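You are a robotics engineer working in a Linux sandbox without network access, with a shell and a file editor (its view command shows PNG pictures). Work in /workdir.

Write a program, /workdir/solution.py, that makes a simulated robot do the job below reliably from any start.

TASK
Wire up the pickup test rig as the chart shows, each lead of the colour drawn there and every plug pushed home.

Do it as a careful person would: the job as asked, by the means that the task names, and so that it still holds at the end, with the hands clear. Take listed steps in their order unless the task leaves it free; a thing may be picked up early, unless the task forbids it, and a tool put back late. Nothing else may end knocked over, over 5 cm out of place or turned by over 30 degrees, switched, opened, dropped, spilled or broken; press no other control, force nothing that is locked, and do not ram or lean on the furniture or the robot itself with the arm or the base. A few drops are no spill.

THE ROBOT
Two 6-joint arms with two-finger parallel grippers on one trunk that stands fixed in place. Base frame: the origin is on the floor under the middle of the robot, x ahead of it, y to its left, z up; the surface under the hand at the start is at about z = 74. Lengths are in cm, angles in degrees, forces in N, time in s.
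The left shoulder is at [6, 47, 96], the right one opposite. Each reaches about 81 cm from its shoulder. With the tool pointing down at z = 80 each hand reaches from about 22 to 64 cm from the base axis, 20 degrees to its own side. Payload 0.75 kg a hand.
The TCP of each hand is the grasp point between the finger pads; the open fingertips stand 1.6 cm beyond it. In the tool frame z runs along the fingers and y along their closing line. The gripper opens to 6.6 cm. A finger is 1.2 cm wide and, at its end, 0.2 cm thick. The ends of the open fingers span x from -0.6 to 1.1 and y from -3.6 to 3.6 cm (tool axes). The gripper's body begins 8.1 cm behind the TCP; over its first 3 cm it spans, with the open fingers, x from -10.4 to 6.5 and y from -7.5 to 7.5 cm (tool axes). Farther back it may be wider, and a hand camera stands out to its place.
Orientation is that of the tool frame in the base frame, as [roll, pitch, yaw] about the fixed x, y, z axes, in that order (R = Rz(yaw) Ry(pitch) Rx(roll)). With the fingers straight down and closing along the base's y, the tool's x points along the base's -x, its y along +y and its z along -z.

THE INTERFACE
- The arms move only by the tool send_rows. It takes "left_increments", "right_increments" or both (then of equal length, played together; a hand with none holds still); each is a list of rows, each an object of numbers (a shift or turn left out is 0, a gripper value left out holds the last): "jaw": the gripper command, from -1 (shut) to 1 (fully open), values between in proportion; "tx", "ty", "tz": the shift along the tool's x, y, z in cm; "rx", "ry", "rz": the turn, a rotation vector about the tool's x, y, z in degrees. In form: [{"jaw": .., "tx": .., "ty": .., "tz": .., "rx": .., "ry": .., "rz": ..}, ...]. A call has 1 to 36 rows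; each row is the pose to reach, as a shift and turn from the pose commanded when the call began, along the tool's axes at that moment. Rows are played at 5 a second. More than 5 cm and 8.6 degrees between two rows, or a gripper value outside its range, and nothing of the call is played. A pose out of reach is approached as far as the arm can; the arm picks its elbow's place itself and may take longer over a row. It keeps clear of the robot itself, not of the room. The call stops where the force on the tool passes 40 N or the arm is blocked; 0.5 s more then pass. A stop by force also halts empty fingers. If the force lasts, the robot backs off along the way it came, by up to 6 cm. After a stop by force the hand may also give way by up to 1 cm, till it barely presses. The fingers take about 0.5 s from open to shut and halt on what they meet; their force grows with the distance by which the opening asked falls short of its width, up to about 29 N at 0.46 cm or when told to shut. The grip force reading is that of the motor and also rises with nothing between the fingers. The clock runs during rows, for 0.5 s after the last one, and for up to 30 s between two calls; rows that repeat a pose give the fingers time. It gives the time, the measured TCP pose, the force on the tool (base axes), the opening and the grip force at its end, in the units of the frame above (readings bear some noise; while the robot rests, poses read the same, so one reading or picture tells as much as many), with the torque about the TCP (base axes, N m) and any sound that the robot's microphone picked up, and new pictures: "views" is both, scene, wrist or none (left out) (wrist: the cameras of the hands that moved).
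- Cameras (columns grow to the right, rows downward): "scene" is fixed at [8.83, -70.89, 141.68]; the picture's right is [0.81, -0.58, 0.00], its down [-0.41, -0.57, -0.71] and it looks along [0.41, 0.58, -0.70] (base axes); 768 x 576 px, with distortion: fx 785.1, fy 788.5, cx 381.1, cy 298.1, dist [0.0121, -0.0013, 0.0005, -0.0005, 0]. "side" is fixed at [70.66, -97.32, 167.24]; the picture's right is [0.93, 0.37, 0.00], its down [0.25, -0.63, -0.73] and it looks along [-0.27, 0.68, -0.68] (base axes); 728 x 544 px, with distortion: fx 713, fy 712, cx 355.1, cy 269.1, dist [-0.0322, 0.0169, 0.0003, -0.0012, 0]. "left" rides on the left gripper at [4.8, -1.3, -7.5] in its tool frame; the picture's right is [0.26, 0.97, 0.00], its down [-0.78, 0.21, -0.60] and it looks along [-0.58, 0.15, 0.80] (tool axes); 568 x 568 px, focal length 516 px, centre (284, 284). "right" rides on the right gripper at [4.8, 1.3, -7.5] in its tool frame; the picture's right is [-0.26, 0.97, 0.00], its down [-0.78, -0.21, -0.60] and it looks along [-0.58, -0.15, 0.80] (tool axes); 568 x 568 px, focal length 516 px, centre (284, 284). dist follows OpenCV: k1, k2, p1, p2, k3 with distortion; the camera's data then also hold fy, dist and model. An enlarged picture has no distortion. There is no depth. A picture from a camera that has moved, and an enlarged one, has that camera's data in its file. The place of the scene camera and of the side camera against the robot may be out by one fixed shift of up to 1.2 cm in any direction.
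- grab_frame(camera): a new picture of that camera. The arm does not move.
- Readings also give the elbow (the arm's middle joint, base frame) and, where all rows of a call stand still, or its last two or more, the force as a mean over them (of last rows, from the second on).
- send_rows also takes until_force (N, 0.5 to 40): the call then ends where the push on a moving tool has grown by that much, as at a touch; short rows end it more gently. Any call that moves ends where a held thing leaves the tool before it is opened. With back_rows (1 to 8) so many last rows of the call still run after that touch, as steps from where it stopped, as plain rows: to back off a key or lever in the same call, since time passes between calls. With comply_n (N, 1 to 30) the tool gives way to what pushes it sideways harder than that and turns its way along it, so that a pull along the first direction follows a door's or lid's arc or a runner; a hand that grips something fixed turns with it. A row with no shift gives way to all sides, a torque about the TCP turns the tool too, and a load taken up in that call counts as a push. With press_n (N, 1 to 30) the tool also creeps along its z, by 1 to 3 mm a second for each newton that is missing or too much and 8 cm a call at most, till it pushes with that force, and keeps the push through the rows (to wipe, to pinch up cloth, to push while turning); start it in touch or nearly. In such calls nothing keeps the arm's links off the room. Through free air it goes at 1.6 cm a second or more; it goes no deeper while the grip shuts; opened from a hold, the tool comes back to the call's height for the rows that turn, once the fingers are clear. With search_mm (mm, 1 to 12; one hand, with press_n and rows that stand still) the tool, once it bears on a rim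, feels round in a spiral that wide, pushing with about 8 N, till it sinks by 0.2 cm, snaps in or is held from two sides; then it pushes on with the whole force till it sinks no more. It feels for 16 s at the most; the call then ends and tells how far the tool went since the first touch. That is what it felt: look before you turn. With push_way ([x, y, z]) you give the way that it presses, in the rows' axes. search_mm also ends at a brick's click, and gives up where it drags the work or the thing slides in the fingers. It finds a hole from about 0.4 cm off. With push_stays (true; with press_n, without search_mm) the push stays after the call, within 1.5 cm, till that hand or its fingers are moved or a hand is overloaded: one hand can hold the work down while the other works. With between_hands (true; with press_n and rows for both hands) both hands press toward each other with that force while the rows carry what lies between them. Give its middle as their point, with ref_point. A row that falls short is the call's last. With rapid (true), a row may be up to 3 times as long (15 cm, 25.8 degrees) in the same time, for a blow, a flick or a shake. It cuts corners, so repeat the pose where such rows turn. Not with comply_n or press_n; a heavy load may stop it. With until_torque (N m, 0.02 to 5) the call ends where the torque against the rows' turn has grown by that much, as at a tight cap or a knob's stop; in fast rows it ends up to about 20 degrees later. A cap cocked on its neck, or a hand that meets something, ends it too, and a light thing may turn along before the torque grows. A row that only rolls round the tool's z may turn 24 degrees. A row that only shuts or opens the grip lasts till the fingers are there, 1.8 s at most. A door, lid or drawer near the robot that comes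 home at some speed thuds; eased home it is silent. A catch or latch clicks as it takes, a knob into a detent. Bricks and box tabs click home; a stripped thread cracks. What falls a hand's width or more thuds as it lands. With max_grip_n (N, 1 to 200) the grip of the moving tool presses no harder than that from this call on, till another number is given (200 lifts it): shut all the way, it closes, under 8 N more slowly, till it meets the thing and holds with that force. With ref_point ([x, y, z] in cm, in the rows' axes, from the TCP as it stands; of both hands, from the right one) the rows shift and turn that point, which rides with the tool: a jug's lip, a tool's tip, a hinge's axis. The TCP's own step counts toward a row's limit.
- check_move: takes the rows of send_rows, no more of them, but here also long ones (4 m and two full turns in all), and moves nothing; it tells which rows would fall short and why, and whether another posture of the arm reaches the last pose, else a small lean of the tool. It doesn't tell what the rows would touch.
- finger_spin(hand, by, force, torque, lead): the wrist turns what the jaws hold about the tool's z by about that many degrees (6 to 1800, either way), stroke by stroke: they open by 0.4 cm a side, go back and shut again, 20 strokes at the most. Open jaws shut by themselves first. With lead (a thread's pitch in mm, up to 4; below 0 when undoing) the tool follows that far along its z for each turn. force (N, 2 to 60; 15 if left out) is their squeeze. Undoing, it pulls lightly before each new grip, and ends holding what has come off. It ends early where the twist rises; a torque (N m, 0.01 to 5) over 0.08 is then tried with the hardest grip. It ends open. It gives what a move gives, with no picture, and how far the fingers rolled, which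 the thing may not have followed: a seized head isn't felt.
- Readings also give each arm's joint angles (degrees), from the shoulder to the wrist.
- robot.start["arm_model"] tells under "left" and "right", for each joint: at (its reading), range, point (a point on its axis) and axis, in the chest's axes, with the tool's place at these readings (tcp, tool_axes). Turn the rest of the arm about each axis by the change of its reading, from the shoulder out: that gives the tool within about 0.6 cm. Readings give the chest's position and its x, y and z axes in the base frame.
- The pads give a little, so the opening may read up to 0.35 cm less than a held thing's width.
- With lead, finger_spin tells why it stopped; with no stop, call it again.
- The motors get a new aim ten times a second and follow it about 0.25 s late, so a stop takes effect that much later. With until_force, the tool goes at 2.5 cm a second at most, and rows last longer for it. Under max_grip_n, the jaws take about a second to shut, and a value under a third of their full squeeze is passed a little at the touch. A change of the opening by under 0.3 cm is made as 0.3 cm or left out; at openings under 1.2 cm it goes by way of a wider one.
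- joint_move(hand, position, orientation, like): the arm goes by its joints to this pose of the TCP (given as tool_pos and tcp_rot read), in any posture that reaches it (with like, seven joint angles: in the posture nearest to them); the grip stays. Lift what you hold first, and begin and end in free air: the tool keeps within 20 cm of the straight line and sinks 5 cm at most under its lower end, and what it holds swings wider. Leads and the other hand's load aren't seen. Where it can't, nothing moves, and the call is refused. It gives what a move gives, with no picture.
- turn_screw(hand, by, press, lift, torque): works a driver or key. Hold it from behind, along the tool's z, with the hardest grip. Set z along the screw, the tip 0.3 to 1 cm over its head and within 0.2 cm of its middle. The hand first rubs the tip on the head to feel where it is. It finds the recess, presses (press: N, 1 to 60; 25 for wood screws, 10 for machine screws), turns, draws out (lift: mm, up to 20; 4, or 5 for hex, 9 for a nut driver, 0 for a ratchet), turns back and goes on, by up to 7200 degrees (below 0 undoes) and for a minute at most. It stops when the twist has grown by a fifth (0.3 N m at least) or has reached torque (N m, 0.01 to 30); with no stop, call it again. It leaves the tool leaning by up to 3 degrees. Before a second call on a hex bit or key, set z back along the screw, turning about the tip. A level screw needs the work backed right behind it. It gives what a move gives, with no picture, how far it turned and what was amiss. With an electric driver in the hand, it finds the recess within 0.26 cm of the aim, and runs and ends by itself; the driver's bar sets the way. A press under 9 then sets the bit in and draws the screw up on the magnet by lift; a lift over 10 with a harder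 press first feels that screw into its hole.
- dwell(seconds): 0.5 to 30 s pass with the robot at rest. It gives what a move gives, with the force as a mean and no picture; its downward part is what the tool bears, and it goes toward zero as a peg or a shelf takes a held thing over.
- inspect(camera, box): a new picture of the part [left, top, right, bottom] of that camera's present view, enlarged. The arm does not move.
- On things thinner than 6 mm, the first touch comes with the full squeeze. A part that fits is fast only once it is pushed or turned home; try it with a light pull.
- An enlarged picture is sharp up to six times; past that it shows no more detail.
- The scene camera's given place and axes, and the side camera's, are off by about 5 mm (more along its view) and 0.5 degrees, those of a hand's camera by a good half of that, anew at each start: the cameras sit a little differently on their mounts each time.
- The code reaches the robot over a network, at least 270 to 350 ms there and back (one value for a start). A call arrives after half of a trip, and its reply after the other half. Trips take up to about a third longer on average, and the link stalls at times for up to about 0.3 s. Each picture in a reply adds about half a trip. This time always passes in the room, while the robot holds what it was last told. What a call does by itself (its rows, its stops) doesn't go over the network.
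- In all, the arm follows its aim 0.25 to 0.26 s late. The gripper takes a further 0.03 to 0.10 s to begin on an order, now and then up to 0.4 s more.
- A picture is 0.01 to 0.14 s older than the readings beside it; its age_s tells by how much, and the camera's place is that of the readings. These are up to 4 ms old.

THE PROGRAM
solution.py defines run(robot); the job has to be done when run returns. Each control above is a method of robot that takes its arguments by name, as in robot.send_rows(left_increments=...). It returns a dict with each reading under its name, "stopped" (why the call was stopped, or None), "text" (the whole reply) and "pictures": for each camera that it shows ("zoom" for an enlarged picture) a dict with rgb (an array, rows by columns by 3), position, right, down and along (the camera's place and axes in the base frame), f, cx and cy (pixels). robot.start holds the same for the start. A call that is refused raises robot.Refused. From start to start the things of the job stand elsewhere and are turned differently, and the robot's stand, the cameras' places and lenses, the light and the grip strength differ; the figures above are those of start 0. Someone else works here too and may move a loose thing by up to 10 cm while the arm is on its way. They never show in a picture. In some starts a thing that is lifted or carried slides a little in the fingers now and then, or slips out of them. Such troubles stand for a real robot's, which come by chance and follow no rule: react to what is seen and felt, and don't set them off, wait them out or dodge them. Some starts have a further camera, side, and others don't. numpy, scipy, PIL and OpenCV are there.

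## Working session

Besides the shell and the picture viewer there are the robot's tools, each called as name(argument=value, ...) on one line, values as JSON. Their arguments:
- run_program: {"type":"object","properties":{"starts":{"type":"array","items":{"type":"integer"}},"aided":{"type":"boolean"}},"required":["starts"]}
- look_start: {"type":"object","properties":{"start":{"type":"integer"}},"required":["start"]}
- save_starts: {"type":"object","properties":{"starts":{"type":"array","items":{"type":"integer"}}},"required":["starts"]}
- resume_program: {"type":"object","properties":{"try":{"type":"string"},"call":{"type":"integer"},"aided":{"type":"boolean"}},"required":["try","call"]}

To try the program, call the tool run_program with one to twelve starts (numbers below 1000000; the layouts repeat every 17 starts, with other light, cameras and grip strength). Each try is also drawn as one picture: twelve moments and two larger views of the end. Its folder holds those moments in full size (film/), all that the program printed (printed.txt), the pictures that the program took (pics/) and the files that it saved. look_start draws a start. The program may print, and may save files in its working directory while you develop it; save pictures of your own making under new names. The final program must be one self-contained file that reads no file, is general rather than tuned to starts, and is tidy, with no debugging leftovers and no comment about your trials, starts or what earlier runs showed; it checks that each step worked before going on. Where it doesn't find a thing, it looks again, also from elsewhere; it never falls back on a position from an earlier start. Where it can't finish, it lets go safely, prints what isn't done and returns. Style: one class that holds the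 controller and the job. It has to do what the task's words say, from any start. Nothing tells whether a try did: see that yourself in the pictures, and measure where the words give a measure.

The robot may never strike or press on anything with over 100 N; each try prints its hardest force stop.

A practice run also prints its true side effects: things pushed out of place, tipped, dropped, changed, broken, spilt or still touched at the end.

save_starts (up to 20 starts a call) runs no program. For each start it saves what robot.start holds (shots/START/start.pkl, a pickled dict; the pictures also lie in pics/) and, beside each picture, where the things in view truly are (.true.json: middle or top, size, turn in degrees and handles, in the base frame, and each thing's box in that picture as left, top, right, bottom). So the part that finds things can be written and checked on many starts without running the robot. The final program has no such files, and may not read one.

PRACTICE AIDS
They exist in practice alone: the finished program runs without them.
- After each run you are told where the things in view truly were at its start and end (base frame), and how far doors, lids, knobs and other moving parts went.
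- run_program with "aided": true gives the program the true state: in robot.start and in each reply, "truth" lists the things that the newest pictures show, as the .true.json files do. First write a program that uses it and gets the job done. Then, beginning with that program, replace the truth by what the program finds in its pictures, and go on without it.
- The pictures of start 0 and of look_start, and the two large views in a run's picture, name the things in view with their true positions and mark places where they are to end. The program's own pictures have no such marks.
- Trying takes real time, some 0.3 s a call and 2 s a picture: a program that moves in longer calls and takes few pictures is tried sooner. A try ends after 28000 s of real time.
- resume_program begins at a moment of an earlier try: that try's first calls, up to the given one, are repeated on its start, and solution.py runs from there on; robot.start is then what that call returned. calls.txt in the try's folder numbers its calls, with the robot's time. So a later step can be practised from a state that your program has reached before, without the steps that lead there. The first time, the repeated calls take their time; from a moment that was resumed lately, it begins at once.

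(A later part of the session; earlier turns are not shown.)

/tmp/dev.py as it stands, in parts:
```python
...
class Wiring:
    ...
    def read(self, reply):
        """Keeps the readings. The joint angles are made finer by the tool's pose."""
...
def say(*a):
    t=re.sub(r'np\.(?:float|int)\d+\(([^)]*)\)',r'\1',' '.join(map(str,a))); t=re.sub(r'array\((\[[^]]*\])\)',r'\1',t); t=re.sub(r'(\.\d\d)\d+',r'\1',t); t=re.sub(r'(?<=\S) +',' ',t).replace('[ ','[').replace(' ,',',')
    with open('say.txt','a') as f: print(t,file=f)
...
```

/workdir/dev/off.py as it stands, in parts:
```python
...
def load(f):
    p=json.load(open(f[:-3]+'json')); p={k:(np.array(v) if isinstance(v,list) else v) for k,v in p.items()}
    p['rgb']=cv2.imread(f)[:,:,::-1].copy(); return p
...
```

run_program(starts=[38,4,40,36,44,46,43,45,41,39], aided=true)

```text
start 38: the program ran to its end; ended at 289 s after 112 calls; force stops 0; side effects: tr power lead a is still touched; tr power lead is still touched; picture: runs/042_start38/film.png
truly, at the start (base frame, cm): blue lead middle [54.0, 39.6, 74.3]; blue plug middle [55.3, 30.2, 74.6], turned 132.0 degrees; blue plug middle [51.3, 30.5, 74.6], turned 43.0 degrees; yellow lead middle [44.7, 37.1, 74.3]; yellow plug middle [47.8, 28.1, 74.6], turned 121.0 degrees; yellow plug middle [43.8, 27.6, 74.6], turned 130.0 degrees; red lead middle [35.0, 34.1, 74.3]; red plug middle [38.1, 25.3, 74.6], turned 148.0 degrees; red plug middle [34.1, 24.8, 74.6], turned 143.0 degrees; black lead middle [24.2, 33.9, 74.3]; black plug middle [27.6, 24.9, 74.6], turned 147.0 degrees; black plug middle [23.7, 24.3, 74.6], turned 128.0 degrees; green lead middle [52.7, -28.3, 74.3]; green plug middle [52.7, -18.8, 74.6], turned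 60.0 degrees; green plug middle [48.8, -19.6, 74.6], turned 147.0 degrees; black lead middle [46.7, -28.6, 74.3]
truly, at the end (base frame, cm): blue lead middle [54.0, 39.6, 74.3]; blue plug middle [55.3, 30.2, 74.6], turned 132.0 degrees; blue plug middle [51.3, 30.5, 74.6], turned 43.0 degrees; yellow lead middle [44.7, 37.1, 74.3]; yellow plug middle [47.8, 28.1, 74.6], turned 121.0 degrees; yellow plug middle [43.8, 27.6, 74.6], turned 130.0 degrees; red lead middle [40.1, 12.2, 92.4]; red plug middle [41.1, 15.9, 79.5], turned 101.0 degrees; red plug middle [38.9, 7.3, 90.1], turned -4.0 degrees; black lead middle [24.2, 33.9, 74.3]; black plug middle [27.6, 24.9, 74.6], turned 147.0 degrees; black plug middle [23.7, 24.3, 74.6], turned 128.0 degrees; green lead middle [52.7, -28.3, 74.3]; green plug middle [52.7, -18.8, 74.6], turned 60.0 degrees; green plug middle [48.8, -19.6, 74.6], turned 147.0 degrees; black lead middle [46.7, -28.6, 74.3]

start 4: the program ran to its end; ended at 452 s after 188 calls; force stops 1, the hardest at 40 N; side effects: tr power lead is still touched; picture: runs/042_start4/film.png
truly, at the start (base frame, cm): blue lead middle [54.0, 39.6, 74.3]; blue plug middle [55.3, 30.2, 74.6], turned 132.0 degrees; blue plug middle [51.3, 30.5, 74.6], turned 43.0 degrees; yellow lead middle [44.7, 37.1, 74.3]; yellow plug middle [47.8, 28.1, 74.6], turned 121.0 degrees; yellow plug middle [43.8, 27.6, 74.6], turned 130.0 degrees; red lead middle [35.0, 34.1, 74.3]; red plug middle [38.1, 25.3, 74.6], turned 148.0 degrees; red plug middle [34.1, 24.8, 74.6], turned 143.0 degrees; black lead middle [24.2, 33.9, 74.3]; black plug middle [27.6, 24.9, 74.6], turned 147.0 degrees; black plug middle [23.7, 24.3, 74.6], turned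 128.0 degrees; green lead middle [52.7, -28.3, 74.3]; green plug middle [52.7, -18.8, 74.6], turned 60.0 degrees; green plug middle [48.8, -19.6, 74.6], turned 147.0 degrees; black lead middle [46.7, -28.6, 74.3]
truly, at the end (base frame, cm): blue lead middle [54.0, 39.6, 74.3]; blue plug middle [55.3, 30.2, 74.6], turned 132.0 degrees; blue plug middle [51.3, 30.5, 74.6], turned 43.0 degrees; yellow lead middle [44.7, 37.1, 74.3]; yellow plug middle [47.8, 28.1, 74.6], turned 121.0 degrees; yellow plug middle [43.8, 27.6, 74.6], turned 130.0 degrees; red lead middle [40.3, 12.3, 92.3]; red plug middle [41.1, 15.1, 79.5], turned 98.0 degrees; red plug middle [38.9, 7.5, 89.8], turned -3.0 degrees; black lead middle [24.2, 33.9, 74.3]; black plug middle [27.6, 24.9, 74.6], turned 147.0 degrees; black plug middle [23.7, 24.3, 74.6], turned 128.0 degrees; green lead middle [52.7, -28.3, 74.3]; green plug middle [52.7, -18.8, 74.6], turned 60.0 degrees; green plug middle [48.8, -19.6, 74.6], turned 147.0 degrees; black lead middle [46.7, -28.6, 74.3]

start 40: the program ran to its end; ended at 875 s after 371 calls; force stops 0; side effects: tr power lead is still touched; picture: runs/042_start40/film.png
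truly, at the start (base frame, cm): blue lead middle [56.2, 42.2, 74.4]; blue plug middle [61.8, 34.6, 74.6], turned 34.0 degrees; blue plug middle [58.4, 32.8, 74.6], turned -14.0 degrees; yellow lead middle [51.8, 41.4, 74.4]; yellow plug middle [53.5, 32.1, 74.6], turned 30.0 degrees; yellow plug middle [49.5, 32.2, 74.6], turned 164.0 degrees; red lead middle [46.2, 39.9, 74.3]; red plug middle [45.6, 30.5, 74.6], turned 141.0 degrees; red plug middle [41.8, 31.8, 74.6], turned 136.0 degrees; black lead middle [30.7, 41.4, 74.3]; black plug middle [33.1, 32.2, 74.6], turned 141.0 degrees; black plug middle [29.1, 32.0, 74.6], turned 122.0 degrees; green lead middle [63.9, -24.5, 74.3]; green plug middle [61.1, -15.4, 74.6], turned 77.0 degrees; green plug middle [57.6, -17.4, 74.6], turned 165.0 degrees; black lead middle [51.1, -26.7, 74.3]
truly, at the end (base frame, cm): blue lead middle [56.2, 42.2, 74.4]; blue plug middle [61.8, 34.6, 74.6], turned 34.0 degrees; blue plug middle [58.4, 32.8, 74.6], turned -14.0 degrees; yellow lead middle [51.8, 41.4, 74.4]; yellow plug middle [53.5, 32.1, 74.6], turned 25.0 degrees; yellow plug middle [49.5, 32.2, 74.6], turned 161.0 degrees; red lead middle [44.8, 17.2, 92.3]; red plug middle [46.2, 20.9, 79.6], turned 110.0 degrees; red plug middle [43.6, 12.7, 89.9], turned -2.0 degrees; black lead middle [30.7, 41.4, 74.3]; black plug middle [33.1, 32.2, 74.6], turned 141.0 degrees; black plug middle [29.1, 32.0, 74.6], turned 122.0 degrees; green lead middle [63.9, -24.5, 74.3]; green plug middle [61.1, -15.4, 74.6], turned 77.0 degrees; green plug middle [57.6, -17.4, 74.6], turned 165.0 degrees; black lead middle [51.1, -26.7, 74.3]

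start 36: the program ran to its end; ended at 850 s after 358 calls; force stops 0; side effects: tr power lead is still touched; picture: runs/042_start36/film.png
truly, at the start (base frame, cm): blue lead middle [68.8, 31.9, 74.3]; blue plug middle [71.7, 22.8, 74.6], turned 141.0 degrees; blue plug middle [67.7, 22.4, 74.6], turned 52.0 degrees; yellow lead middle [55.7, 32.6, 74.3]; yellow plug middle [56.8, 22.6, 74.6], turned 35.0 degrees; yellow plug middle [52.3, 24.2, 74.6], turned 132.0 degrees; red lead middle [48.3, 30.3, 74.3]; red plug middle [49.7, 21.4, 74.6], turned 144.0 degrees; red plug middle [45.6, 21.1, 74.6], turned 31.0 degrees; black lead middle [34.4, 31.6, 74.3]; black plug middle [37.0, 22.3, 74.6], turned 142.0 degrees; black plug middle [33.0, 22.1, 74.6], turned 123.0 degrees; green lead middle [61.6, -37.1, 74.3]; green plug middle [62.3, -27.6, 74.6], turned 56.0 degrees; green plug middle [58.4, -28.2, 74.6], turned 144.0 degrees; black lead middle [50.8, -34.9, 74.3]
truly, at the end (base frame, cm): blue lead middle [68.8, 31.9, 74.3]; blue plug middle [71.7, 22.8, 74.6], turned 141.0 degrees; blue plug middle [67.7, 22.4, 74.6], turned 52.0 degrees; yellow lead middle [55.5, 32.5, 74.3]; yellow plug middle [56.8, 22.6, 74.6], turned 142.0 degrees; yellow plug middle [51.9, 24.0, 74.6], turned 135.0 degrees; red lead middle [49.7, 7.2, 92.3]; red plug middle [51.2, 10.9, 79.6], turned 111.0 degrees; red plug middle [48.5, 2.3, 89.8], turned -1.0 degrees; black lead middle [34.4, 31.6, 74.3]; black plug middle [37.0, 22.3, 74.6], turned 142.0 degrees; black plug middle [33.0, 22.1, 74.6], turned 123.0 degrees; green lead middle [61.6, -37.1, 74.3]; green plug middle [62.3, -27.6, 74.6], turned 56.0 degrees; green plug middle [58.4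, -28.2, 74.6], turned 144.0 degrees; black lead middle [50.8, -34.9, 74.3]

start 44: the program ran to its end; ended at 869 s after 367 calls; force stops 0; side effects: tr power lead is still touched; picture: runs/042_start44/film.png
truly, at the start (base frame, cm): blue lead middle [64.9, 39.2, 74.3]; blue plug middle [63.0, 29.9, 74.6], turned -10.0 degrees; blue plug middle [61.8, 30.8, 74.6], turned 158.0 degrees; yellow lead middle [54.3, 35.3, 74.3]; yellow plug middle [52.4, 26.1, 74.6], turned 30.0 degrees; yellow plug middle [48.8, 27.4, 74.6], turned 20.0 degrees; red lead middle [44.0, 37.1, 74.3]; red plug middle [44.4, 27.8, 74.6], turned 130.0 degrees; red plug middle [40.4, 28.5, 74.6], turned 126.0 degrees; black lead middle [33.8, 38.3, 74.3]; black plug middle [33.8, 28.7, 74.6], turned 126.0 degrees; black plug middle [29.9, 29.6, 74.6], turned 107.0 degrees; green lead middle [57.4, -32.0, 74.3]; green plug middle [60.1, -22.8, 74.6], turned 44.0 degrees; green plug middle [56.1, -22.5, 74.6], turned 131.0 degrees; black lead middle [47.7, -30.7, 74.3]
truly, at the end (base frame, cm): blue lead middle [64.9, 39.2, 74.3]; blue plug middle [63.0, 29.9, 74.6], turned -10.0 degrees; blue plug middle [61.8, 30.8, 74.6], turned 158.0 degrees; yellow lead middle [54.3, 35.3, 74.3]; yellow plug middle [52.4, 26.1, 74.6], turned 30.0 degrees; yellow plug middle [48.8, 27.4, 74.6], turned 20.0 degrees; red lead middle [45.0, 12.1, 92.2]; red plug middle [46.1, 16.0, 79.5], turned 107.0 degrees; red plug middle [43.5, 7.2, 89.6], turned -4.0 degrees; black lead middle [33.8, 38.3, 74.3]; black plug middle [33.8, 28.7, 74.6], turned 126.0 degrees; black plug middle [29.9, 29.6, 74.6], turned 107.0 degrees; green lead middle [57.4, -32.0, 74.3]; green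 plug middle [60.1, -22.8, 74.6], turned 44.0 degrees; green plug middle [56.1, -22.5, 74.6], turned 131.0 degrees; black lead middle [47.7, -30.7, 74.3]

start 46: the program ran to its end; ended at 896 s after 364 calls; force stops 0; side effects: tr power lead is still touched; picture: runs/042_start46/film.png
truly, at the start (base frame, cm): blue lead middle [73.4, 41.3, 74.3]; blue plug middle [70.4, 32.3, 74.6], turned 105.0 degrees; blue plug middle [66.9, 34.3, 74.6], turned 16.0 degrees; yellow lead middle [61.4, 42.2, 74.3]; yellow plug middle [58.7, 33.0, 74.6], turned 86.0 degrees; yellow plug middle [55.2, 34.9, 74.6], turned 95.0 degrees; red lead middle [46.8, 44.3, 74.3]; red plug middle [50.2, 35.6, 74.6], turned 149.0 degrees; red plug middle [46.2, 35.0, 74.6], turned 145.0 degrees; black lead middle [35.1, 44.6, 74.3]; black plug middle [38.3, 35.6, 74.6], turned 146.0 degrees; black plug middle [34.4, 35.0, 74.6], turned 127.0 degrees; green lead middle [59.3, -29.1, 74.3]; green plug middle [63.0, -20.3, 74.6], turned 37.0 degrees; green plug middle [59.1, -19.6, 74.6], turned 124.0 degrees; black lead middle [50.6, -24.2, 74.3]
truly, at the end (base frame, cm): blue lead middle [73.4, 41.3, 74.3]; blue plug middle [70.4, 32.3, 74.6], turned 105.0 degrees; blue plug middle [66.9, 34.3, 74.6], turned 16.0 degrees; yellow lead middle [61.4, 42.2, 74.3]; yellow plug middle [58.7, 33.0, 74.6], turned 86.0 degrees; yellow plug middle [55.2, 34.9, 74.6], turned 95.0 degrees; red lead middle [50.0, 17.5, 92.2]; red plug middle [51.2, 20.9, 79.6], turned 108.0 degrees; red plug middle [48.6, 12.7, 89.5], turned -3.0 degrees; black lead middle [35.1, 44.6, 74.3]; black plug middle [38.3, 35.6, 74.6], turned 146.0 degrees; black plug middle [34.4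, 35.0, 74.6], turned 127.0 degrees; green lead middle [59.3, -29.1, 74.3]; green plug middle [63.0, -20.3, 74.6], turned 37.0 degrees; green plug middle [59.1, -19.6, 74.6], turned 124.0 degrees; black lead middle [50.6, -24.2, 74.3]

start 43: the program ran to its end; ended at 893 s after 373 calls; force stops 0; side effects: tr tone lead is still touched; picture: runs/042_start43/film.png
truly, at the start (base frame, cm): blue lead middle [64.9, 30.2, 74.3]; blue plug middle [67.3, 21.0, 74.6], turned 138.0 degrees; blue plug middle [63.3, 20.8, 74.6], turned 50.0 degrees; yellow lead middle [58.0, 34.4, 74.3]; yellow plug middle [58.4, 24.9, 74.6], turned 105.0 degrees; yellow plug middle [54.4, 25.6, 74.6], turned 114.0 degrees; red lead middle [45.1, 33.1, 74.3]; red plug middle [48.3, 24.4, 74.6], turned 148.0 degrees; red plug middle [44.3, 23.8, 74.6], turned 144.0 degrees; black lead middle [34.6, 29.5, 74.3]; black plug middle [36.8, 20.2, 74.6], turned 139.0 degrees; black plug middle [32.8, 20.2, 74.6], turned 121.0 degrees; green lead middle [60.7, -39.7, 74.3]; green plug middle [59.9, -30.6, 74.6], turned 40.0 degrees; green plug middle [56.0, -31.3, 74.6], turned 127.0 degrees; black lead middle [50.2, -33.8, 74.3]
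truly, at the end (base frame, cm): blue lead middle [64.9, 30.2, 74.3]; blue plug middle [67.3, 21.0, 74.6], turned 138.0 degrees; blue plug middle [63.3, 20.8, 74.6], turned 50.0 degrees; yellow lead middle [58.0, 34.4, 74.3]; yellow plug middle [58.4, 24.9, 74.6], turned 105.0 degrees; yellow plug middle [54.4, 25.6, 74.6], turned 114.0 degrees; red lead middle [45.1, 33.1, 74.3]; red plug middle [48.3, 24.4, 74.6], turned 148.0 degrees; red plug middle [44.3, 23.8, 74.6], turned 144.0 degrees; black lead middle [34.6, 29.5, 74.3]; black plug middle [36.8, 20.2, 74.6], turned 139.0 degrees; black plug middle [32.8, 20.2, 74.6], turned 121.0 degrees; green lead middle [60.7, -39.7, 74.3]; green plug middle [59.9, -30.6, 74.6], turned 40.0 degrees; green plug middle [56.0, -31.3, 74.6], turned 127.0 degrees; black lead middle [50.2, -33.8, 74.3]

start 45: the program ran to its end; ended at 914 s after 374 calls; force stops 0; side effects: tr amp lead is still touched; picture: runs/042_start45/film.png
truly, at the start (base frame, cm): blue lead middle [72.2, 29.6, 74.3]; blue plug middle [68.4, 20.8, 74.6], turned 101.0 degrees; blue plug middle [65.2, 23.1, 74.6], turned 12.0 degrees; yellow lead middle [56.2, 34.8, 74.3]; yellow plug middle [59.7, 25.9, 74.6], turned 124.0 degrees; yellow plug middle [55.8, 25.3, 74.6], turned 132.0 degrees; red lead middle [46.7, 33.2, 74.3]; red plug middle [51.3, 25.2, 74.6], turned 158.0 degrees; red plug middle [47.5, 23.9, 74.6], turned 154.0 degrees; black lead middle [39.2, 31.1, 74.3]; black plug middle [38.8, 21.6, 74.6], turned 124.0 degrees; black plug middle [34.9, 22.6, 74.6], turned 107.0 degrees; green lead middle [65.3, -37.2, 74.3]; green plug middle [62.7, -28.0, 74.6], turned 76.0 degrees; green plug middle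 [59.2, -29.9, 74.6], turned 163.0 degrees; black lead middle [53.2, -33.7, 74.3]
truly, at the end (base frame, cm): blue lead middle [72.2, 29.6, 74.3]; blue plug middle [68.4, 20.8, 74.6], turned 101.0 degrees; blue plug middle [65.2, 23.1, 74.6], turned 12.0 degrees; yellow lead middle [56.2, 34.8, 74.3]; yellow plug middle [59.7, 25.9, 74.6], turned 124.0 degrees; yellow plug middle [55.8, 25.3, 74.6], turned 132.0 degrees; red lead middle [46.7, 33.2, 74.3]; red plug middle [51.3, 25.2, 74.6], turned 158.0 degrees; red plug middle [47.5, 23.9, 74.6], turned 154.0 degrees; black lead middle [41.0, -3.8, 92.0]; black plug middle [37.4, -9.2, 90.2], turned 145.0 degrees; black plug middle [40.3, 0.9, 79.3], turned 96.0 degrees; green lead middle [65.3, -37.2, 74.3]; green plug middle [62.7, -28.0, 74.6], turned 76.0 degrees; green plug middle [59.2, -29.9, 74.6], turned 163.0 degrees; black lead middle [53.2, -33.7, 74.3]

start 41: the program ran to its end; ended at 905 s after 386 calls; force stops 0; side effects: tr amp lead is still touched; picture: runs/042_start41/film.png
truly, at the start (base frame, cm): blue lead middle [67.1, 43.4, 74.3]; blue plug middle [70.0, 34.3, 74.6], turned 142.0 degrees; blue plug middle [66.1, 33.9, 74.6], turned 53.0 degrees; yellow lead middle [54.4, 39.9, 74.3]; yellow plug middle [58.9, 31.5, 74.6], turned 150.0 degrees; yellow plug middle [55.0, 30.3, 74.6], turned 156.0 degrees; red lead middle [51.8, 42.2, 74.5]; red plug middle [50.7, 32.9, 74.6], turned -174.0 degrees; red plug middle [47.0, 34.4, 74.6], turned 159.0 degrees; black lead middle [35.5, 44.9, 74.3]; black plug middle [41.4, 37.4, 74.6], turned 164.0 degrees; black plug middle [37.8, 35.6, 74.6], turned 145.0 degrees; green lead middle [68.1, -22.8, 74.3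]; green plug middle [67.9, -13.3, 74.6], turned 61.0 degrees; green plug middle [64.1, -14.2, 74.6], turned 148.0 degrees; black lead middle [61.4, -23.9, 74.3]
truly, at the end (base frame, cm): blue lead middle [67.1, 43.4, 74.3]; blue plug middle [70.0, 34.3, 74.6], turned 142.0 degrees; blue plug middle [66.1, 33.9, 74.6], turned 53.0 degrees; yellow lead middle [54.4, 39.9, 74.3]; yellow plug middle [58.9, 31.5, 74.6], turned 150.0 degrees; yellow plug middle [55.0, 30.3, 74.6], turned 156.0 degrees; red lead middle [51.8, 42.2, 74.5]; red plug middle [50.7, 32.9, 74.6], turned -174.0 degrees; red plug middle [47.0, 34.4, 74.6], turned 159.0 degrees; black lead middle [39.4, 7.7, 92.5]; black plug middle [40.3, 10.9, 79.3], turned 99.0 degrees; black plug middle [37.7, 2.6, 89.8], turned -2.0 degrees; green lead middle [68.1, -22.8, 74.3]; green plug middle [67.9, -13.3, 74.6], turned 61.0 degrees; green plug middle [64.1, -14.2, 74.6], turned 148.0 degrees; black lead middle [61.4, -23.9, 74.3]

start 39: the program ran to its end; ended at 385 s after 148 calls; force stops 0; side effects: tr volume lead a is still touched; tr volume lead is still touched; picture: runs/042_start39/film.png
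truly, at the start (base frame, cm): blue lead middle [66.2, 35.0, 74.3]; blue plug middle [66.1, 25.5, 74.6], turned 123.0 degrees; blue plug middle [62.2, 26.4, 74.6], turned 34.0 degrees; yellow lead middle [56.1, 29.5, 74.3]; yellow plug middle [58.6, 20.3, 74.6], turned 121.0 degrees; yellow plug middle [54.6, 20.0, 74.6], turned 128.0 degrees; red lead middle [50.2, 33.9, 74.3]; red plug middle [49.6, 24.6, 74.6], turned 124.0 degrees; red plug middle [45.7, 25.8, 74.6], turned 120.0 degrees; black lead middle [37.7, 34.6, 74.3]; black plug middle [41.5, 25.8, 74.6], turned 149.0 degrees; black plug middle [37.5, 25.1, 74.6], turned 130.0 degrees; green lead middle [60.8, -36.4, 74.3]; green plug middle [63.2, -27.1, 74.6], turned 45.0 degrees; green plug middle [59.2, -27.0, 74.6], turned 133.0 degrees; black lead middle [48.4, -33.6, 74.3]
truly, at the end (base frame, cm): blue lead middle [66.2, 35.0, 74.3]; blue plug middle [66.1, 25.5, 74.6], turned 123.0 degrees; blue plug middle [62.2, 26.4, 74.6], turned 34.0 degrees; yellow lead middle [56.1, 29.5, 74.3]; yellow plug middle [58.6, 20.3, 74.6], turned 121.0 degrees; yellow plug middle [54.6, 20.0, 74.6], turned 128.0 degrees; red lead middle [50.2, 33.9, 74.3]; red plug middle [49.6, 24.6, 74.6], turned 124.0 degrees; red plug middle [45.7, 25.8, 74.6], turned 120.0 degrees; black lead middle [37.7, 34.6, 74.3]; black plug middle [41.5, 25.8, 74.6], turned 149.0 degrees; black plug middle [37.5, 25.1, 74.6], turned 130.0 degrees; green lead middle [60.8, -36.4, 74.3]; green plug middle [63.2, -27.1, 74.6], turned 45.0 degrees; green plug middle [59.2, -27.0, 74.6], turned 133.0 degrees; black lead middle [39.1, -0.3, 92.4]
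```

```bash
cd /workdir; for d in runs/042_*; do echo $d; grep -hE 'RESULT|FAIL' $d/say.txt | sed 's/RESULT //' | sort -k3,3n | cut -c1-130; done
```

```text
runs/042_start36
red rock -12 F ('late', -5) w 1.07 lean [0. 0.09 0.09] side [0. -0.03 -0.03] z [0.5 0.5 0.5]
red rock -8 F 11 w 1.07 lean [0.13] side [0.06] z [0.6]
red rock -8 F 14 w 1.07 lean [0. -0.32] side [0. 0.01] z [0.5 0.4]
red rock -4 F 11 w 1.07 lean [0.] side [0.] z [0.5]
red rock -4 F 11 w 1.07 lean [0.] side [0.] z [0.5]
red rock 0 F 17 w 1.07 lean [0. 0. 0.] side [0. 0. 0.] z [0.5 0.4 0.3]
red rock 0 F 17 w 1.07 lean [0. 0. 0.] side [0. 0. 0.] z [0.5 0.4 0.3]
red rock 4 F ('late', -5) w 1.07 lean [-0.09 0.03 0.13] side [0.03 0.09 0.06] z [0.5 0.5 0.5]
runs/042_start38
red rock -4 F None w 1.07 lean [0.34 0.12 0.12] side [0.13 0.08 0.08] z [0.7 0.4 0.1]
FAIL the plug does not snap into battery
runs/042_start39
black rock -12 F ('late', -5) w 1.09 lean [nan nan nan] side [nan nan nan] z [nan nan nan]
black rock -4 F None w 1.09 lean [nan nan nan] side [nan nan nan] z [nan nan nan]
FAIL the plug does not snap into tone in
runs/042_start4
red rock -12 F 12.5 w 1.08 lean [0.2 -0.31] side [-0.04 -0.04] z [0.5 0.3]
red rock -4 F ('late', -10) w 1.08 lean [0.22 0.1 0.2 ] side [0.06 -0.02 -0.04] z [0.6 0.5 0.5]
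red rock -4 F ('late', 0) w 1.08 lean [0.22 0.1 0.1 ] side [0.06 -0.02 -0.02] z [0.6 0.4 0.4]
FAIL stopped in row 1 (left hand): the force on the tool passed its limit at 40 N (the readings are from after the stop); the comm
runs/042_start40
red rock -12 F 20 w 1.09 lean [0.09 -0.32 -0.32] side [-0.03 0.01 0.01] z [0.5 0.4 0.3]
red rock -8 F 12.5 w 1.09 lean [0. -0.32] side [0. 0.01] z [0.5 0.3]
red rock -8 F 12.5 w 1.09 lean [0.03 -0.19] side [0.09 0.07] z [0.6 0.3]
red rock -4 F 11 w 1.09 lean [0.03] side [0.09] z [0.5]
red rock -4 F 11 w 1.09 lean [0.] side [0.] z [0.5]
red rock 0 F ('late', -5) w 1.09 lean [0.03 0.03 0. ] side [0.09 0.09 0. ] z [0.5 0.4 0.4]
red rock 0 F ('late', -5) w 1.09 lean [0.03 0.03 0.03] side [0.09 0.09 0.09] z [0.6 0.5 0.5]
red rock 4 F ('late', -5) w 1.09 lean [0.03 0.13 0.13] side [0.09 0.06 0.06] z [0.6 0.5 0.5]
runs/042_start41
black rock -12 F ('late', 0) w 1.08 lean [0.11 -0.2 -0.1 ] side [0.09 0.02 0.01] z [0.7 0.6 0.5]
black rock -8 F ('late', 0) w 1.08 lean [0.11 -0.2 -0.1 ] side [0.09 0.02 0.01] z [0.7 0.6 0.6]
black rock -8 F 18.5 w 1.08 lean [0.1 -0.21 -0.11] side [-0.01 -0.07 -0.09] z [0.7 0.6 0.5]
black rock -4 F 12.5 w 1.08 lean [0.11 -0.1 ] side [0.09 0.01] z [0.7 0.4]
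black rock -4 F 12.5 w 1.08 lean [0.11 0. ] side [0.09 0. ] z [0.7 0.4]
black rock 0 F 15.5 w 1.08 lean [0.01 0. ] side [0.1 0. ] z [0.7 0.7]
black rock 0 F 15.5 w 1.08 lean [0.11 0.11] side [0.09 0.09] z [0.6 0.4]
black rock 4 F ('late', 0) w 1.08 lean [0.11 0.21 0.21] side [0.09 0.08 0.08] z [0.7 0.7 0.7]
runs/042_start43
black rock -12 F ('late', 0) w 1.08 lean [nan nan nan] side [nan nan nan] z [nan nan nan]
black rock -8 F 12.5 w 1.08 lean [nan nan] side [nan nan] z [nan nan]
black rock -8 F 12.5 w 1.08 lean [nan nan] side [nan nan] z [nan nan]
black rock -4 F 11 w 1.08 lean [nan] side [nan] z [nan]
black rock -4 F 12.5 w 1.08 lean [nan nan] side [nan nan] z [nan nan]
black rock 0 F ('late', -5) w 1.08 lean [nan nan nan] side [nan nan nan] z [nan nan nan]
black rock 0 F 11 w 1.08 lean [nan] side [nan] z [nan]
black rock 4 F ('late', -5) w 1.08 lean [nan nan nan] side [nan nan nan] z [nan nan nan]
runs/042_start44
red rock -12 F 11 w 1.11 lean [0.12] side [0.07] z [0.6]
red rock -8 F 11 w 1.08 lean [0.1] side [-0.03] z [0.5]
red rock -8 F 11 w 1.08 lean [0.22] side [0.04] z [0.6]
red rock -4 F 11 w 1.08 lean [0.] side [0.] z [0.5]
red rock -4 F 17 w 1.08 lean [0. -0.1 -0.1] side [0. 0.03 0.03] z [0.6 0.4 0.3]
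red rock 0 F ('late', -10) w 1.08 lean [0. 0. 0.1] side [0. 0. -0.03] z [0.6 0.5 0.4]
red rock 0 F ('late', -5) w 1.08 lean [0.03 0.03 0.03] side [0.1 0.1 0.1] z [0.6 0.5 0.5]
red rock 4 F ('late', -5) w 1.08 lean [0. 0.1 0.19] side [0. -0.03 -0.05] z [0.6 0.5 0.5]
runs/042_start45
black rock -12 F ('late', 0) w 1.07 lean [0.11 -0.1 -0.1 ] side [0.09 0.01 0.01] z [0.7 0.6 0.5]
black rock -8 F ('late', 0) w 1.07 lean [0. -0.1 -0.1] side [0. 0.01 0.01] z [0.5 0.5 0.4]
black rock -8 F 18.5 w 1.07 lean [0.1 -0.1 -0.1] side [-0.01 0.01 0.01] z [0.7 0.6 0.4]
black rock -4 F 11 w 1.07 lean [0.11] side [0.09] z [0.7]
black rock -4 F 12.5 w 1.07 lean [0.1 -0.1] side [-0.01 0.01] z [0.7 0.4]
black rock 0 F 12.5 w 1.07 lean [0.1 0.1] side [-0.01 -0.01] z [0.7 0.5]
black rock 0 F 15.5 w 1.07 lean [0. 0.] side [0. 0.] z [0.7 0.5]
black rock 4 F ('late', 0) w 1.07 lean [0.1 0.21 0.21] side [-0.01 0.08 0.08] z [0.7 0.6 0.6]
runs/042_start46
red rock -12 F 14 w 1.09 lean [0.13 -0.32] side [0.07 -0.01] z [0.5 0.4]
red rock -8 F 11 w 1.09 lean [0.] side [0.] z [0.5]
red rock -8 F 12.5 w 1.09 lean [0. -0.32] side [0. -0.01] z [0.5 0.3]
red rock -4 F 11 w 1.09 lean [0.03] side [0.1] z [0.5]
red rock -4 F 11 w 1.09 lean [0.1] side [-0.03] z [0.5]
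red rock 0 F ('late', -5) w 1.09 lean [0.1 0.1 0.1] side [-0.03 -0.03 -0.03] z [0.6 0.4 0.4]
red rock 0 F ('late', -5) w 1.09 lean [0.13 0.1 0.1 ] side [0.06 -0.03 -0.03] z [0.5 0.4 0.4]
red rock 4 F ('late', -5) w 1.09 lean [0. 0.13 0.22] side [0. 0.07 0.03] z [0.5 0.4 0.4]
```

```bash
cd /workdir; tail -28 runs/042_start38/say.txt | cut -c1-140; echo; tail -26 runs/042_start39/say.txt | cut -c1-140; echo; tail -14 runs/042_start4/say.txt | cut -c1-140; grep -ho "Exp.*\|'truth'.*" /dev/null; python3 - <<'E'
import pickle
for r in (38,39):
    log=pickle.load(open(f'/workdir/runs/042_start{r}/log.pkl','rb'))
    print([ (i,[l for l in o['text'].split('\n') if 'heard' in l]) for i,(n,k,o) in enumerate(log) if 'heard' in o.get('text','')])
    for i,(n,k,o) in list(enumerate(log))[-45:]:
        if o.get('pictures') and o.get('truth'): print(i,[t['centre'] for t in o['truth'] if 'plug' in t['name'] and 77<t['centre'][2]<83],end='; ')
    print()
E
```

```text
   press 18.5 tilt 51.97 [-0.13 -0. -0.91] F [-7.97 -4.75 28.7 ] 1.07
   press 20.0 tilt 51.97 [-0.16 0.01 -0.94] F [-9.67 -5.46 30.5 ] 1.07
   press 18.0 tilt 47.97 [-0.27 0.01 -0.99] F [-12.4 -6.08 28.3 ] 1.07
   press 18.0 tilt 52.97 [-0.19 0.02 -1.1 ] F [-10.49 -6.42 28.5 ] 1.07
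   press 18.0 tilt 57.97 [-0.08 -0. -1.17] F [-6.42 -5.16 28. ] 1.07
RESULT red rock -4 F None w 1.07 lean [0.34 0.12 0.12] side [0.13 0.08 0.08] z [0.7 0.4 0.1]
  corner 0.34
  sleeve 3.55 0.21 35
  sleeve 3.0 0.53 36
   press 5.0 tilt 50.0 [-0.03 -0.04 2.95] F [-4.24 -1.94 10.3 ] 0.53
   press 10.0 tilt 50.0 [-0.04 0.05 2.9 ] F [-5.92 -2.34 17.5 ] 0.53
   press 15.0 tilt 50.0 [-0.08 0.07 2.9 ] F [-5.41 -1.9 21.3 ] 0.53
   press 18.0 tilt 52.50 [-0.08 0.06 2.9 ] F [-6.91 -3.99 26.5 ] 0.53
   press 21.0 tilt 50.0 [-0.18 0.07 2.89] F [-5.05 -2.59 27.3 ] 0.53
   press 21.0 tilt 47.5 [-0.19 0.06 2.88] F [-4.88 -2.44 27.5 ] 0.53
   press 21.0 tilt 50.0 [-0.14 0.09 2.85] F [-6.1 -5.72 27.8 ] 0.53
   press 21.0 tilt 50.0 [-0.17 0.08 2.84] F [-7.22 -2.89 28.7 ] 0.53
  sleeve 3.55 0.21 37
  sleeve 3.0 0.53 38
   press 5.0 tilt 50.0 [0.11 0.06 2.99] F [-6.27 -2.42 9.5 ] 0.53
   press 10.0 tilt 50.0 [0.07 0.08 3. ] F [-7.63 -2.3 16.5 ] 0.53
   press 15.0 tilt 50.0 [0.15 0.12 3.01] F [-8.01 -4.3 22.8 ] 0.53
   press 18.0 tilt 52.50 [0.09 0.1 2.95] F [-7.72 -5.17 26.5 ] 0.53
   press 21.0 tilt 50.0 [0.02 0.12 2.95] F [-8.56 -6.45 27.3 ] 0.53
   press 21.0 tilt 47.5 [0.01 0.11 2.93] F [-6.82 -3.49 26.2 ] 0.53
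   press 21.0 tilt 50.0 [0.11 0.28 2.91] F [-8.14 -7.27 27.8 ] 0.53
   press 21.0 tilt 50.0 [-0.06 0.09 2.88] F [-7.49 -3.54 28. ] 0.53
FAIL the plug does not snap into battery

   press 20.0 tilt 55.75 [-0.02 0.02 -1.41] F [-6.5 2.71 24.5 ] 1.09
   press 18.0 tilt 51.75 [-0.16 0.01 -1.46] F [-11.53 5.01 25.7 ] 1.09
   press 18.0 tilt 56.75 [-0.01 0.01 -1.47] F [-8.07 3.82 23.8 ] 1.09
   press 18.0 tilt 61.75 [0.13 0.04 -1.47] F [-5.23 3.7 22.9 ] 1.09
RESULT black rock -4 F None w 1.09 lean [nan nan nan] side [nan nan nan] z [nan nan nan]
  corner 0.49
  sleeve 3.55 0.48 45
   press 5.0 tilt 50.0 [0.13 0.08 3.42] F [-7.1 1.91 10.1 ] 0.48
   press 10.0 tilt 50.0 [0.04 0.08 3.42] F [-3.75 0.38 13.1 ] 0.48
   press 15.0 tilt 50.0 [-0. 0.09 3.42] F [-3.16 0.13 16.7 ] 0.47
   press 18.0 tilt 52.50 [0.02 0.05 3.41] F [-4.52 1.61 20.7 ] 0.47
   press 21.0 tilt 50.0 [-0.06 0.06 3.35] F [-0.84 -0.34 20.5 ] 0.47
   press 21.0 tilt 47.5 [-0.14 0.07 3.26] F [-3.74 1.42 21.6 ] 0.47
   press 21.0 tilt 50.0 [-0.11 0.08 3.25] F [-4.62 0.86 22.7 ] 0.47
   press 21.0 tilt 50.0 [-0.05 0.01 3.22] F [-5.84 4.04 24. ] 0.47
  sleeve 3.55 0.25 46
  sleeve 3.0 0.55 47
   press 5.0 tilt 50.0 [0.06 0.02 3.05] F [-7.22 3.02 10.3 ] 0.53
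   press 10.0 tilt 50.0 [0.07 0.02 3.05] F [-6.46 2.2 15.3 ] 0.53
   press 15.0 tilt 50.0 [0.01 0.02 3.04] F [-7.12 2.32 20.3 ] 0.53
   press 18.0 tilt 52.50 [-0.05 0.03 3.02] F [-7.02 3.81 23.8 ] 0.53
   press 21.0 tilt 50.0 [-0.09 0.04 2.97] F [-6.05 2.22 24.4 ] 0.53
   press 21.0 tilt 47.5 [-0.1 0.03 2.93] F [-8.04 3. 24.6 ] 0.55
   press 21.0 tilt 50.0 [-0.12 0.02 2.91] F [-7.94 1.57 24.1 ] 0.55
   press 21.0 tilt 50.0 [-0.05 0. 2.91] F [-8.85 4.74 26.7 ] 0.55
FAIL the plug does not snap into tone in

   press 15.5 tilt 51.98 [0.11 -0.01 -0.53] F [-7.39 -3.39 22.6 ] 1.08
   press 17.0 tilt 51.98 [0.11 -0.01 -0.54] F [-6.62 -5.29 25.4 ] 1.08
   press 18.5 tilt 51.98 [0.12 -0.01 -0.59] F [-6.46 -4.6 25.1 ] 1.08
   press 20.0 tilt 51.98 [0.14 -0. -0.67] F [-4.96 -4.32 26.8 ] 1.08
   press 18.0 tilt 47.98 [-0.07 0.01 -0.82] F [-8.97 -4.72 25.1 ] 1.08
   press 18.0 tilt 52.98 [-0.01 -0. -1.09] F [-6.35 -4.32 25.1 ] 1.08
   TEXT ['heard: snap']
   press 18.0 tilt 57.98 [-0.05 -0.02 -1.52] F [-5.57 -4.51 24.3 ] 1.08
   press 12.0 tilt 47.98 [-0.14 0.01 -1.46] F [-14.65 -8.97 25. ] 1.08
RESULT red rock -4 F ('late', -10) w 1.08 lean [0.22 0.1 0.2 ] side [0.06 -0.02 -0.04] z [0.6 0.5 0.5]
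  corner -0.11
  sleeve 3.55 0.2 57
   TEXT ['heard: pop', 'stopped in row 1 (left hand): the force on the tool passed its limit at 40 N (the readings are from after the ']
FAIL stopped in row 1 (left hand): the force on the tool passed its limit at 40 N (the readings are from after the stop); the commanded pose
[]
71 [[41.1, 16.0, 79.5]]; 77 [[41.1, 15.9, 79.6]]; 83 [[41.0, 15.9, 79.6]]; 98 [[41.1, 15.9, 79.6]]; 103 [[41.1, 15.9, 79.6]]; 
[(60, ['heard: snap']), (81, ['heard: pop'])]
104 []; 112 []; 119 []; 134 []; 139 []; 
```

```bash
cd /workdir; grep -A9 'ref ' runs/042_start38/say.txt | cut -c1-110 | tail -9; grep -A9 'ref ' runs/042_start39/say.txt | cut -c1-110 | tail -9; python3 - <<'E'
import pickle
log=pickle.load(open(f'/workdir/runs/042_start4/log.pkl','rb'))
for i,(n,k,o) in list(enumerate(log))[-12:]:
    rows=k.get('left_increments',[])
    print(i,n,len(rows),{a:round(b,2) for a,b in rows[-1].items()} if rows else '',o.get('left_tool_pos'),o.get('left_contact_force'),o.get('left_gripper_width'),[t['centre'] for t in o.get('truth') or [] if 'plug' in t['name'] and 77<t['centre'][2]<83])
print(log[-1][2]['text'][:700])
log=pickle.load(open(f'/workdir/runs/042_start38/log.pkl','rb'))
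print(log[71][2]['text'][:300], log[71][2].keys())
E
```

```text
  try [0. 0.] got [-0.09 0.03 -0.27]
   press 6.0 tilt 47.97 [-0.01 -0.02 -0.24] F [-6.67 -4.2 13.6 ] 1.07
   shift 2 30
   press 9.0 tilt 51.97 [-0.06 -0.02 -0.43] F [-4.77 -2.16 14.5 ] 1.07
   press 11.0 tilt 51.97 [-0.05 0.01 -0.5 ] F [-7.56 -3.73 20.3 ] 1.07
   press 12.5 tilt 51.97 [-0.04 -0.01 -0.51] F [-7.68 -4.54 21.2 ] 1.07
   press 14.0 tilt 51.97 [-0.04 0. -0.52] F [-10.34 -6.05 25.1 ] 1.07
   press 15.5 tilt 51.97 [-0.12 0. -0.74] F [-7.56 -0.27 20.9 ] 1.07
   press 17.0 tilt 51.97 [-0.13 -0. -0.91] F [-6.32 -4.12 24.7 ] 1.07
  try [0. 0.] got [0.03 0.05 -0.05]
  try [-0.04 -0. ] got [-0.07 -0.02 -0.37]
   press 6.0 tilt 51.75 [-0.02 0.04 -0.68] F [-3.19 0.23 5.5 ] 1.09
   shift 0 40
   press 9.0 tilt 55.75 [-0.05 0.03 -0.84] F [-2.23 0.5 11.4 ] 1.09
   press 11.0 tilt 55.75 [-0.06 0.02 -1.07] F [-0.8 0.6 10.5] 1.09
   press 12.5 tilt 55.75 [-0.07 0.02 -1.36] F [-5.21 -0.35 15.2 ] 1.09
   press 14.0 tilt 55.75 [-0.03 0.02 -1.37] F [-9.1 1.96 19.1 ] 1.09
   press 15.5 tilt 55.75 [-0.01 0.02 -1.38] F [-7.08 1.82 21.1 ] 1.09
177 grab_frame 0  None None None [[41.2, 15.8, 79.6]]
178 send_rows 4 {'tx': 0.03, 'ty': -0.02, 'tz': 0.02, 'rx': 0.06, 'ry': 0.04, 'rz': 0.01} [42.64, 16.1, 81.3] [-1.5, 0.9, 0.6] 1.08 [[41.2, 15.8, 79.6]]
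179 send_rows 3 {'tx': 0.0, 'ty': 0.0, 'tz': 0.0, 'rx': 0.0, 'ry': 0.0, 'rz': 0.0, 'jaw': -0.39} [42.75, 16.05, 81.32] [1.0, 0.3, -0.9] 1.98 [[41.1, 15.9, 79.6]]
180 send_rows 7 {'tx': -3.29, 'ty': -0.6, 'tz': -3.01, 'rx': -1.78, 'ry': -2.61, 'rz': 0.36} [42.4, 16.42, 85.4] [4.9, -1.8, -3.1] 1.98 [[41.1, 15.9, 79.6]]
181 send_rows 2 {'tx': 0.7, 'ty': -0.03, 'tz': 1.01, 'rx': 0.8, 'ry': 0.63, 'rz': -0.38} [42.33, 16.23, 84.94] [-2.8, 1.9, 1.7] 1.98 [[41.1, 15.9, 79.6]]
182 send_rows 3 {'tx': 0.0, 'ty': 0.0, 'tz': 0.0, 'rx': 0.0, 'ry': 0.0, 'rz': 0.0, 'jaw': -1.0} [42.36, 16.22, 84.91] [-1.0, 1.6, 1.1] 0.2 [[41.1, 15.9, 79.6]]
183 grab_frame 0  None None None [[41.1, 15.9, 79.6]]
184 send_rows 3 {'tx': 0.0, 'ty': 0.0, 'tz': 0.0, 'rx': 0.0, 'ry': 0.0, 'rz': 0.0, 'jaw': -0.39} [42.3, 16.15, 84.88] [-2.3, 2.9, 2.3] 2.0 [[41.1, 15.9, 79.6]]
185 send_rows 2 {'tx': -0.44, 'ty': 0.04, 'tz': -0.59, 'rx': -1.0, 'ry': -0.95, 'rz': 1.0} [42.33, 16.17, 84.87] [3.8, -1.1, -3.5] 2.0 [[41.1, 15.9, 79.6]]
186 send_rows 2 {'tx': 0.9, 'ty': 0.26, 'tz': 0.76, 'rx': 0.38, 'ry': 0.66, 'rz': -0.72} [42.51, 16.22, 84.44] [-3.1, 0.4, 1.7] 2.0 [[41.1, 15.9, 79.6]]
187 send_rows 2 {'tx': -0.44, 'ty': -0.46, 'tz': -0.47, 'rx': 0.02, 'ry': -0.23, 'rz': 0.37} [42.32, 16.26, 84.39] [3.9, -1.8, -4.1] 2.0 [[41.1, 15.9, 79.6]]
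188 send_rows 3 {'tx': 0.0, 'ty': 0.0, 'tz': 0.0, 'rx': 0.0, 'ry': 0.0, 'rz': 0.0, 'jaw': -1.0} [42.11, 16.1, 84.75] [-2.8, 0.9, 1.4] 0.0 [[41.1, 15.1, 79.5]]
time: 452.0
left_tool_pos: [42.11, 16.1, 84.75]
left_tcp_rot: [-178.4, 54.2, 105.3]
left_contact_force: [-2.8, 0.9, 1.4]
left_mean force: [3.03, -0.84, -2.05]
left_ft_torque: [0.12, -0.03, 0.08]
left_gripper_width: 0.0
left_grip_force: 25.1
left_joint angles: [25.1, 24.9, 0.0, 119.0, 95.7, 39.6, -132.6]
left_elbow: [22.29, 39.31, 120.7]
right_tool_pos: [39.14, 6.45, 96.75]
right_tcp_rot: [171.5, 69.1, -120.2]
right_contact_force: [-0.6, -1.1, -0.2]
right_mean force: [-0.44, -0.18, 0.22]
right_ft_torque: [0.06, 0.02, 0.01]
right_gripper_width: 0.2
right_grip_force: 32.7
right_joint angles: [53.8, 27.8, 0.0, 94.3, -53.4, -17.6, 49.8]
right_elbow: [17.38, -31.49, 119.81]
left joints allow a tur
taken dict_keys(['stopped', 'text', 'taken', 'truth', 'pictures'])
```

```bash
cd /workdir; cat > /tmp/t.py <<'E'
import glob,re,pickle,numpy as np
for run in sorted(glob.glob('/workdir/runs/0[34]*')):
    try: txt=open(run+'/say.txt').read()
    except: continue
    for m in re.finditer(r'approach ([a-z ]+) (-?\d\S*).*?(?=approach|\Z)',txt,re.S):
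        b=m.group(0); sl=re.findall(r'sleeve \S+ (\S+) (\d+)',b)
        if not sl: continue
        body=b[:b.index('sleeve')]; co=re.findall(r'corner (\S+)',body)
        try: d=pickle.load(open(f'{run}/views/{int(sl[0][1]):03d}.pkl','rb'))
        except: continue
        if not d.get('truth'): continue
        ps=np.array([t['centre'] for t in d['truth'] if 'plug' in t['name']] or [[0,0,0]]); c=d['tool'][:3,3]-[0,0,2]; p=ps[np.linalg.norm(ps-c,axis=1).argmin()]
        z=p[2] if np.linalg.norm(p-c)<3.5 else None
        pr=re.findall(r'press (\S+) tilt \S+ \[\S+ \S+ (\S+) ?\]',body)
        print(run.split('/')[-1].replace('_start','_'),m.group(1),'snapped' if 'heard: snap' in body else 'silent','corner',co,'last',pr[-1] if pr else '', 'z',z,[s[0] for s in sl],'then snap' if 'heard: snap' in b[b.index('sleeve'):] else '','POP' if 'heard: pop' in b[b.index('sleeve'):] else '')
E
python3 /tmp/t.py
```

```text
032_0 tone out silent corner [] last ('17.98', '-1.1') z 79.8 ['0.43'] then snap 
032_0 volume out silent corner [] last ('18.05', '-1.85') z None ['0.0', '0.0', '1.18', '0.0', '0.0', '0.0']  
032_0 volume in silent corner [] last ('18.06', '-1.16') z None ['0.54'] then snap 
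032_19 middle pickup silent corner [] last ('18.00', '-0.85') z 79.9 ['0.55'] then snap 
032_22 middle pickup silent corner [] last ('17.99', '-1.03') z 79.8 ['0.25', '1.05', '0.56'] then snap 
032_27 volume out silent corner [] last ('17.97', '-1.17') z None ['0.54', '0.58']  
034_0 bridge pickup silent corner [] last ('18.02', '-0.84') z 80.0 ['1.19', '0.58'] then snap 
034_1 selector bridge silent corner [] last ('17.98', '-1.28') z 80.2 ['0.0', '0.0', '0.0', '0.0', '0.0', '0.0']  
034_10 volume out silent corner [] last ('17.99', '-1.21') z None ['0.48', '0.52']  
034_11 middle pickup silent corner [] last ('18.00', '-1.08') z 79.8 ['0.52', '0.51'] then snap 
034_2 amp power silent corner [] last ('17.96', '-0.83') z 80.1 ['0.35', '0.9', '0.35', '0.35', '1.01', '1.09']  
034_2 battery silent corner [] last ('17.95', '-0.6') z 80.1 ['0.55'] then snap POP
034_2 battery silent corner [] last ('18.0', '-1.41') z 80.3 ['0.0', '0.0', '0.0', '0.0', '0.0', '0.0']  
034_2 battery silent corner [] last ('17.97', '-1.09') z 80.2 ['0.55'] then snap 
034_2 amp power silent corner [] last ('12.0', '-1.91') z 79.3 ['0.2', '0.0', '0.0', '0.0', '0.0', '0.0']  
034_3 volume out silent corner [] last ('17.99', '-1.25') z None ['0.53', '0.44']  
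034_4 amp in silent corner [] last ('15.0', '-1.91') z 79.9 ['0.0', '0.62', '0.0', '0.0', '0.29']  
034_4 tone out silent corner [] last ('15.0', '-1.8') z None ['0.0', '0.0', '0.0', '0.0', '0.0', '0.0']  
034_4 selector out silent corner [] last ('18.01', '-1.13') z None ['0.62'] then snap 
034_4 battery silent corner [] last ('17.95', '-0.83') z 80.1 ['0.55'] then snap 
034_7 amp power silent corner [] last ('17.94', '-0.68') z 80.1 ['0.49', '0.49'] then snap 
034_9 middle pickup silent corner [] last ('18.00', '-1.07') z 79.8 ['0.51', '0.54'] then snap 
036_33 battery silent corner [] last ('17.97', '-0.56') z 80.1 ['0.43', '0.0', '0.0', '0.0']  
036_36 battery silent corner [] last ('17.97', '-0.49') z 80.1 ['0.21', '0.61'] then snap 
036_37 amp power silent corner [] last ('17.88', '-0.78') z 80.0 ['0.49'] then snap 
036_38 middle pickup silent corner [] last ('17.97', '-0.88') z 79.9 ['0.5'] then snap 
037_41 amp in silent corner [] last ('12.0', '-1.81') z 83.4 ['1.08', '0.0', '0.0', '0.0', '0.0', '0.0']  
037_43 battery silent corner [] last ('24.0', '-0.83') z 80.1 ['0.59'] then snap 
039_14 tone in snapped corner ['0.21'] last ('12.0', '-1.36') z None ['0.17', '0.56']  
039_19 middle pickup silent corner ['1.28'] last ('22.0', '-0.93') z 79.8 ['0.55'] then snap 
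039_53 middle pickup silent corner ['1.26'] last ('9.0', '-0.79') z 79.9 ['0.64', '0.44', '1.04', '0.52'] then snap 
039_7 amp power silent corner ['0.23'] last ('24.0', '-1.46') z 80.1 ['0.49'] then snap 
040_19 middle pickup silent corner ['0.10'] last ('22.0', '-1.5') z 79.8 ['0.47', '0.49'] then snap 
040_4 tone out snapped corner ['0.18'] last ('12.0', '-1.52') z 79.3 ['0.22', '0.55']  
041_38 amp power silent corner ['0.09'] last ('22.0', '-1.1') z 80.1 ['0.21', '0.0', '0.0', '0.0', '0.0', '0.0']  
041_38 amp power silent corner ['0.12'] last ('18.0', '-0.48') z None ['0.0', '0.0', '0.0', '0.0', '0.0', '0.0']  
041_39 selector bridge silent corner ['0.21'] last ('24.0', '-1.12') z 79.6 ['0.49'] then snap 
041_43 middle pickup silent corner ['1.00'] last ('22.0', '-1.07') z 79.9 ['0.55'] then snap 
041_43 bridge pickup snapped corner ['0.21'] last ('12.0', '-1.57') z 79.3 ['0.27', '0.62']  
041_43 amp power snapped corner ['0.11'] last ('12.0', '-1.52') z 79.5 ['0.43', '0.5']  
041_45 amp in silent corner ['0.41'] last ('24.0', '-1.43') z 79.6 ['0.52'] then snap 
042_38 battery silent corner ['0.34'] last ('18.0', '-1.17') z 79.6 ['0.21', '0.53', '0.21', '0.53']  
042_39 tone in silent corner ['0.49'] last ('18.0', '-1.47') z None ['0.48', '0.25', '0.55']  
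042_4 battery snapped corner ['0.19'] last ('12.0', '-1.06') z 79.6 ['0.22', '0.15', '0.0']  
042_4 battery snapped corner ['-0.11'] last ('12.0', '-1.46') z 79.6 ['0.2']  POP
```

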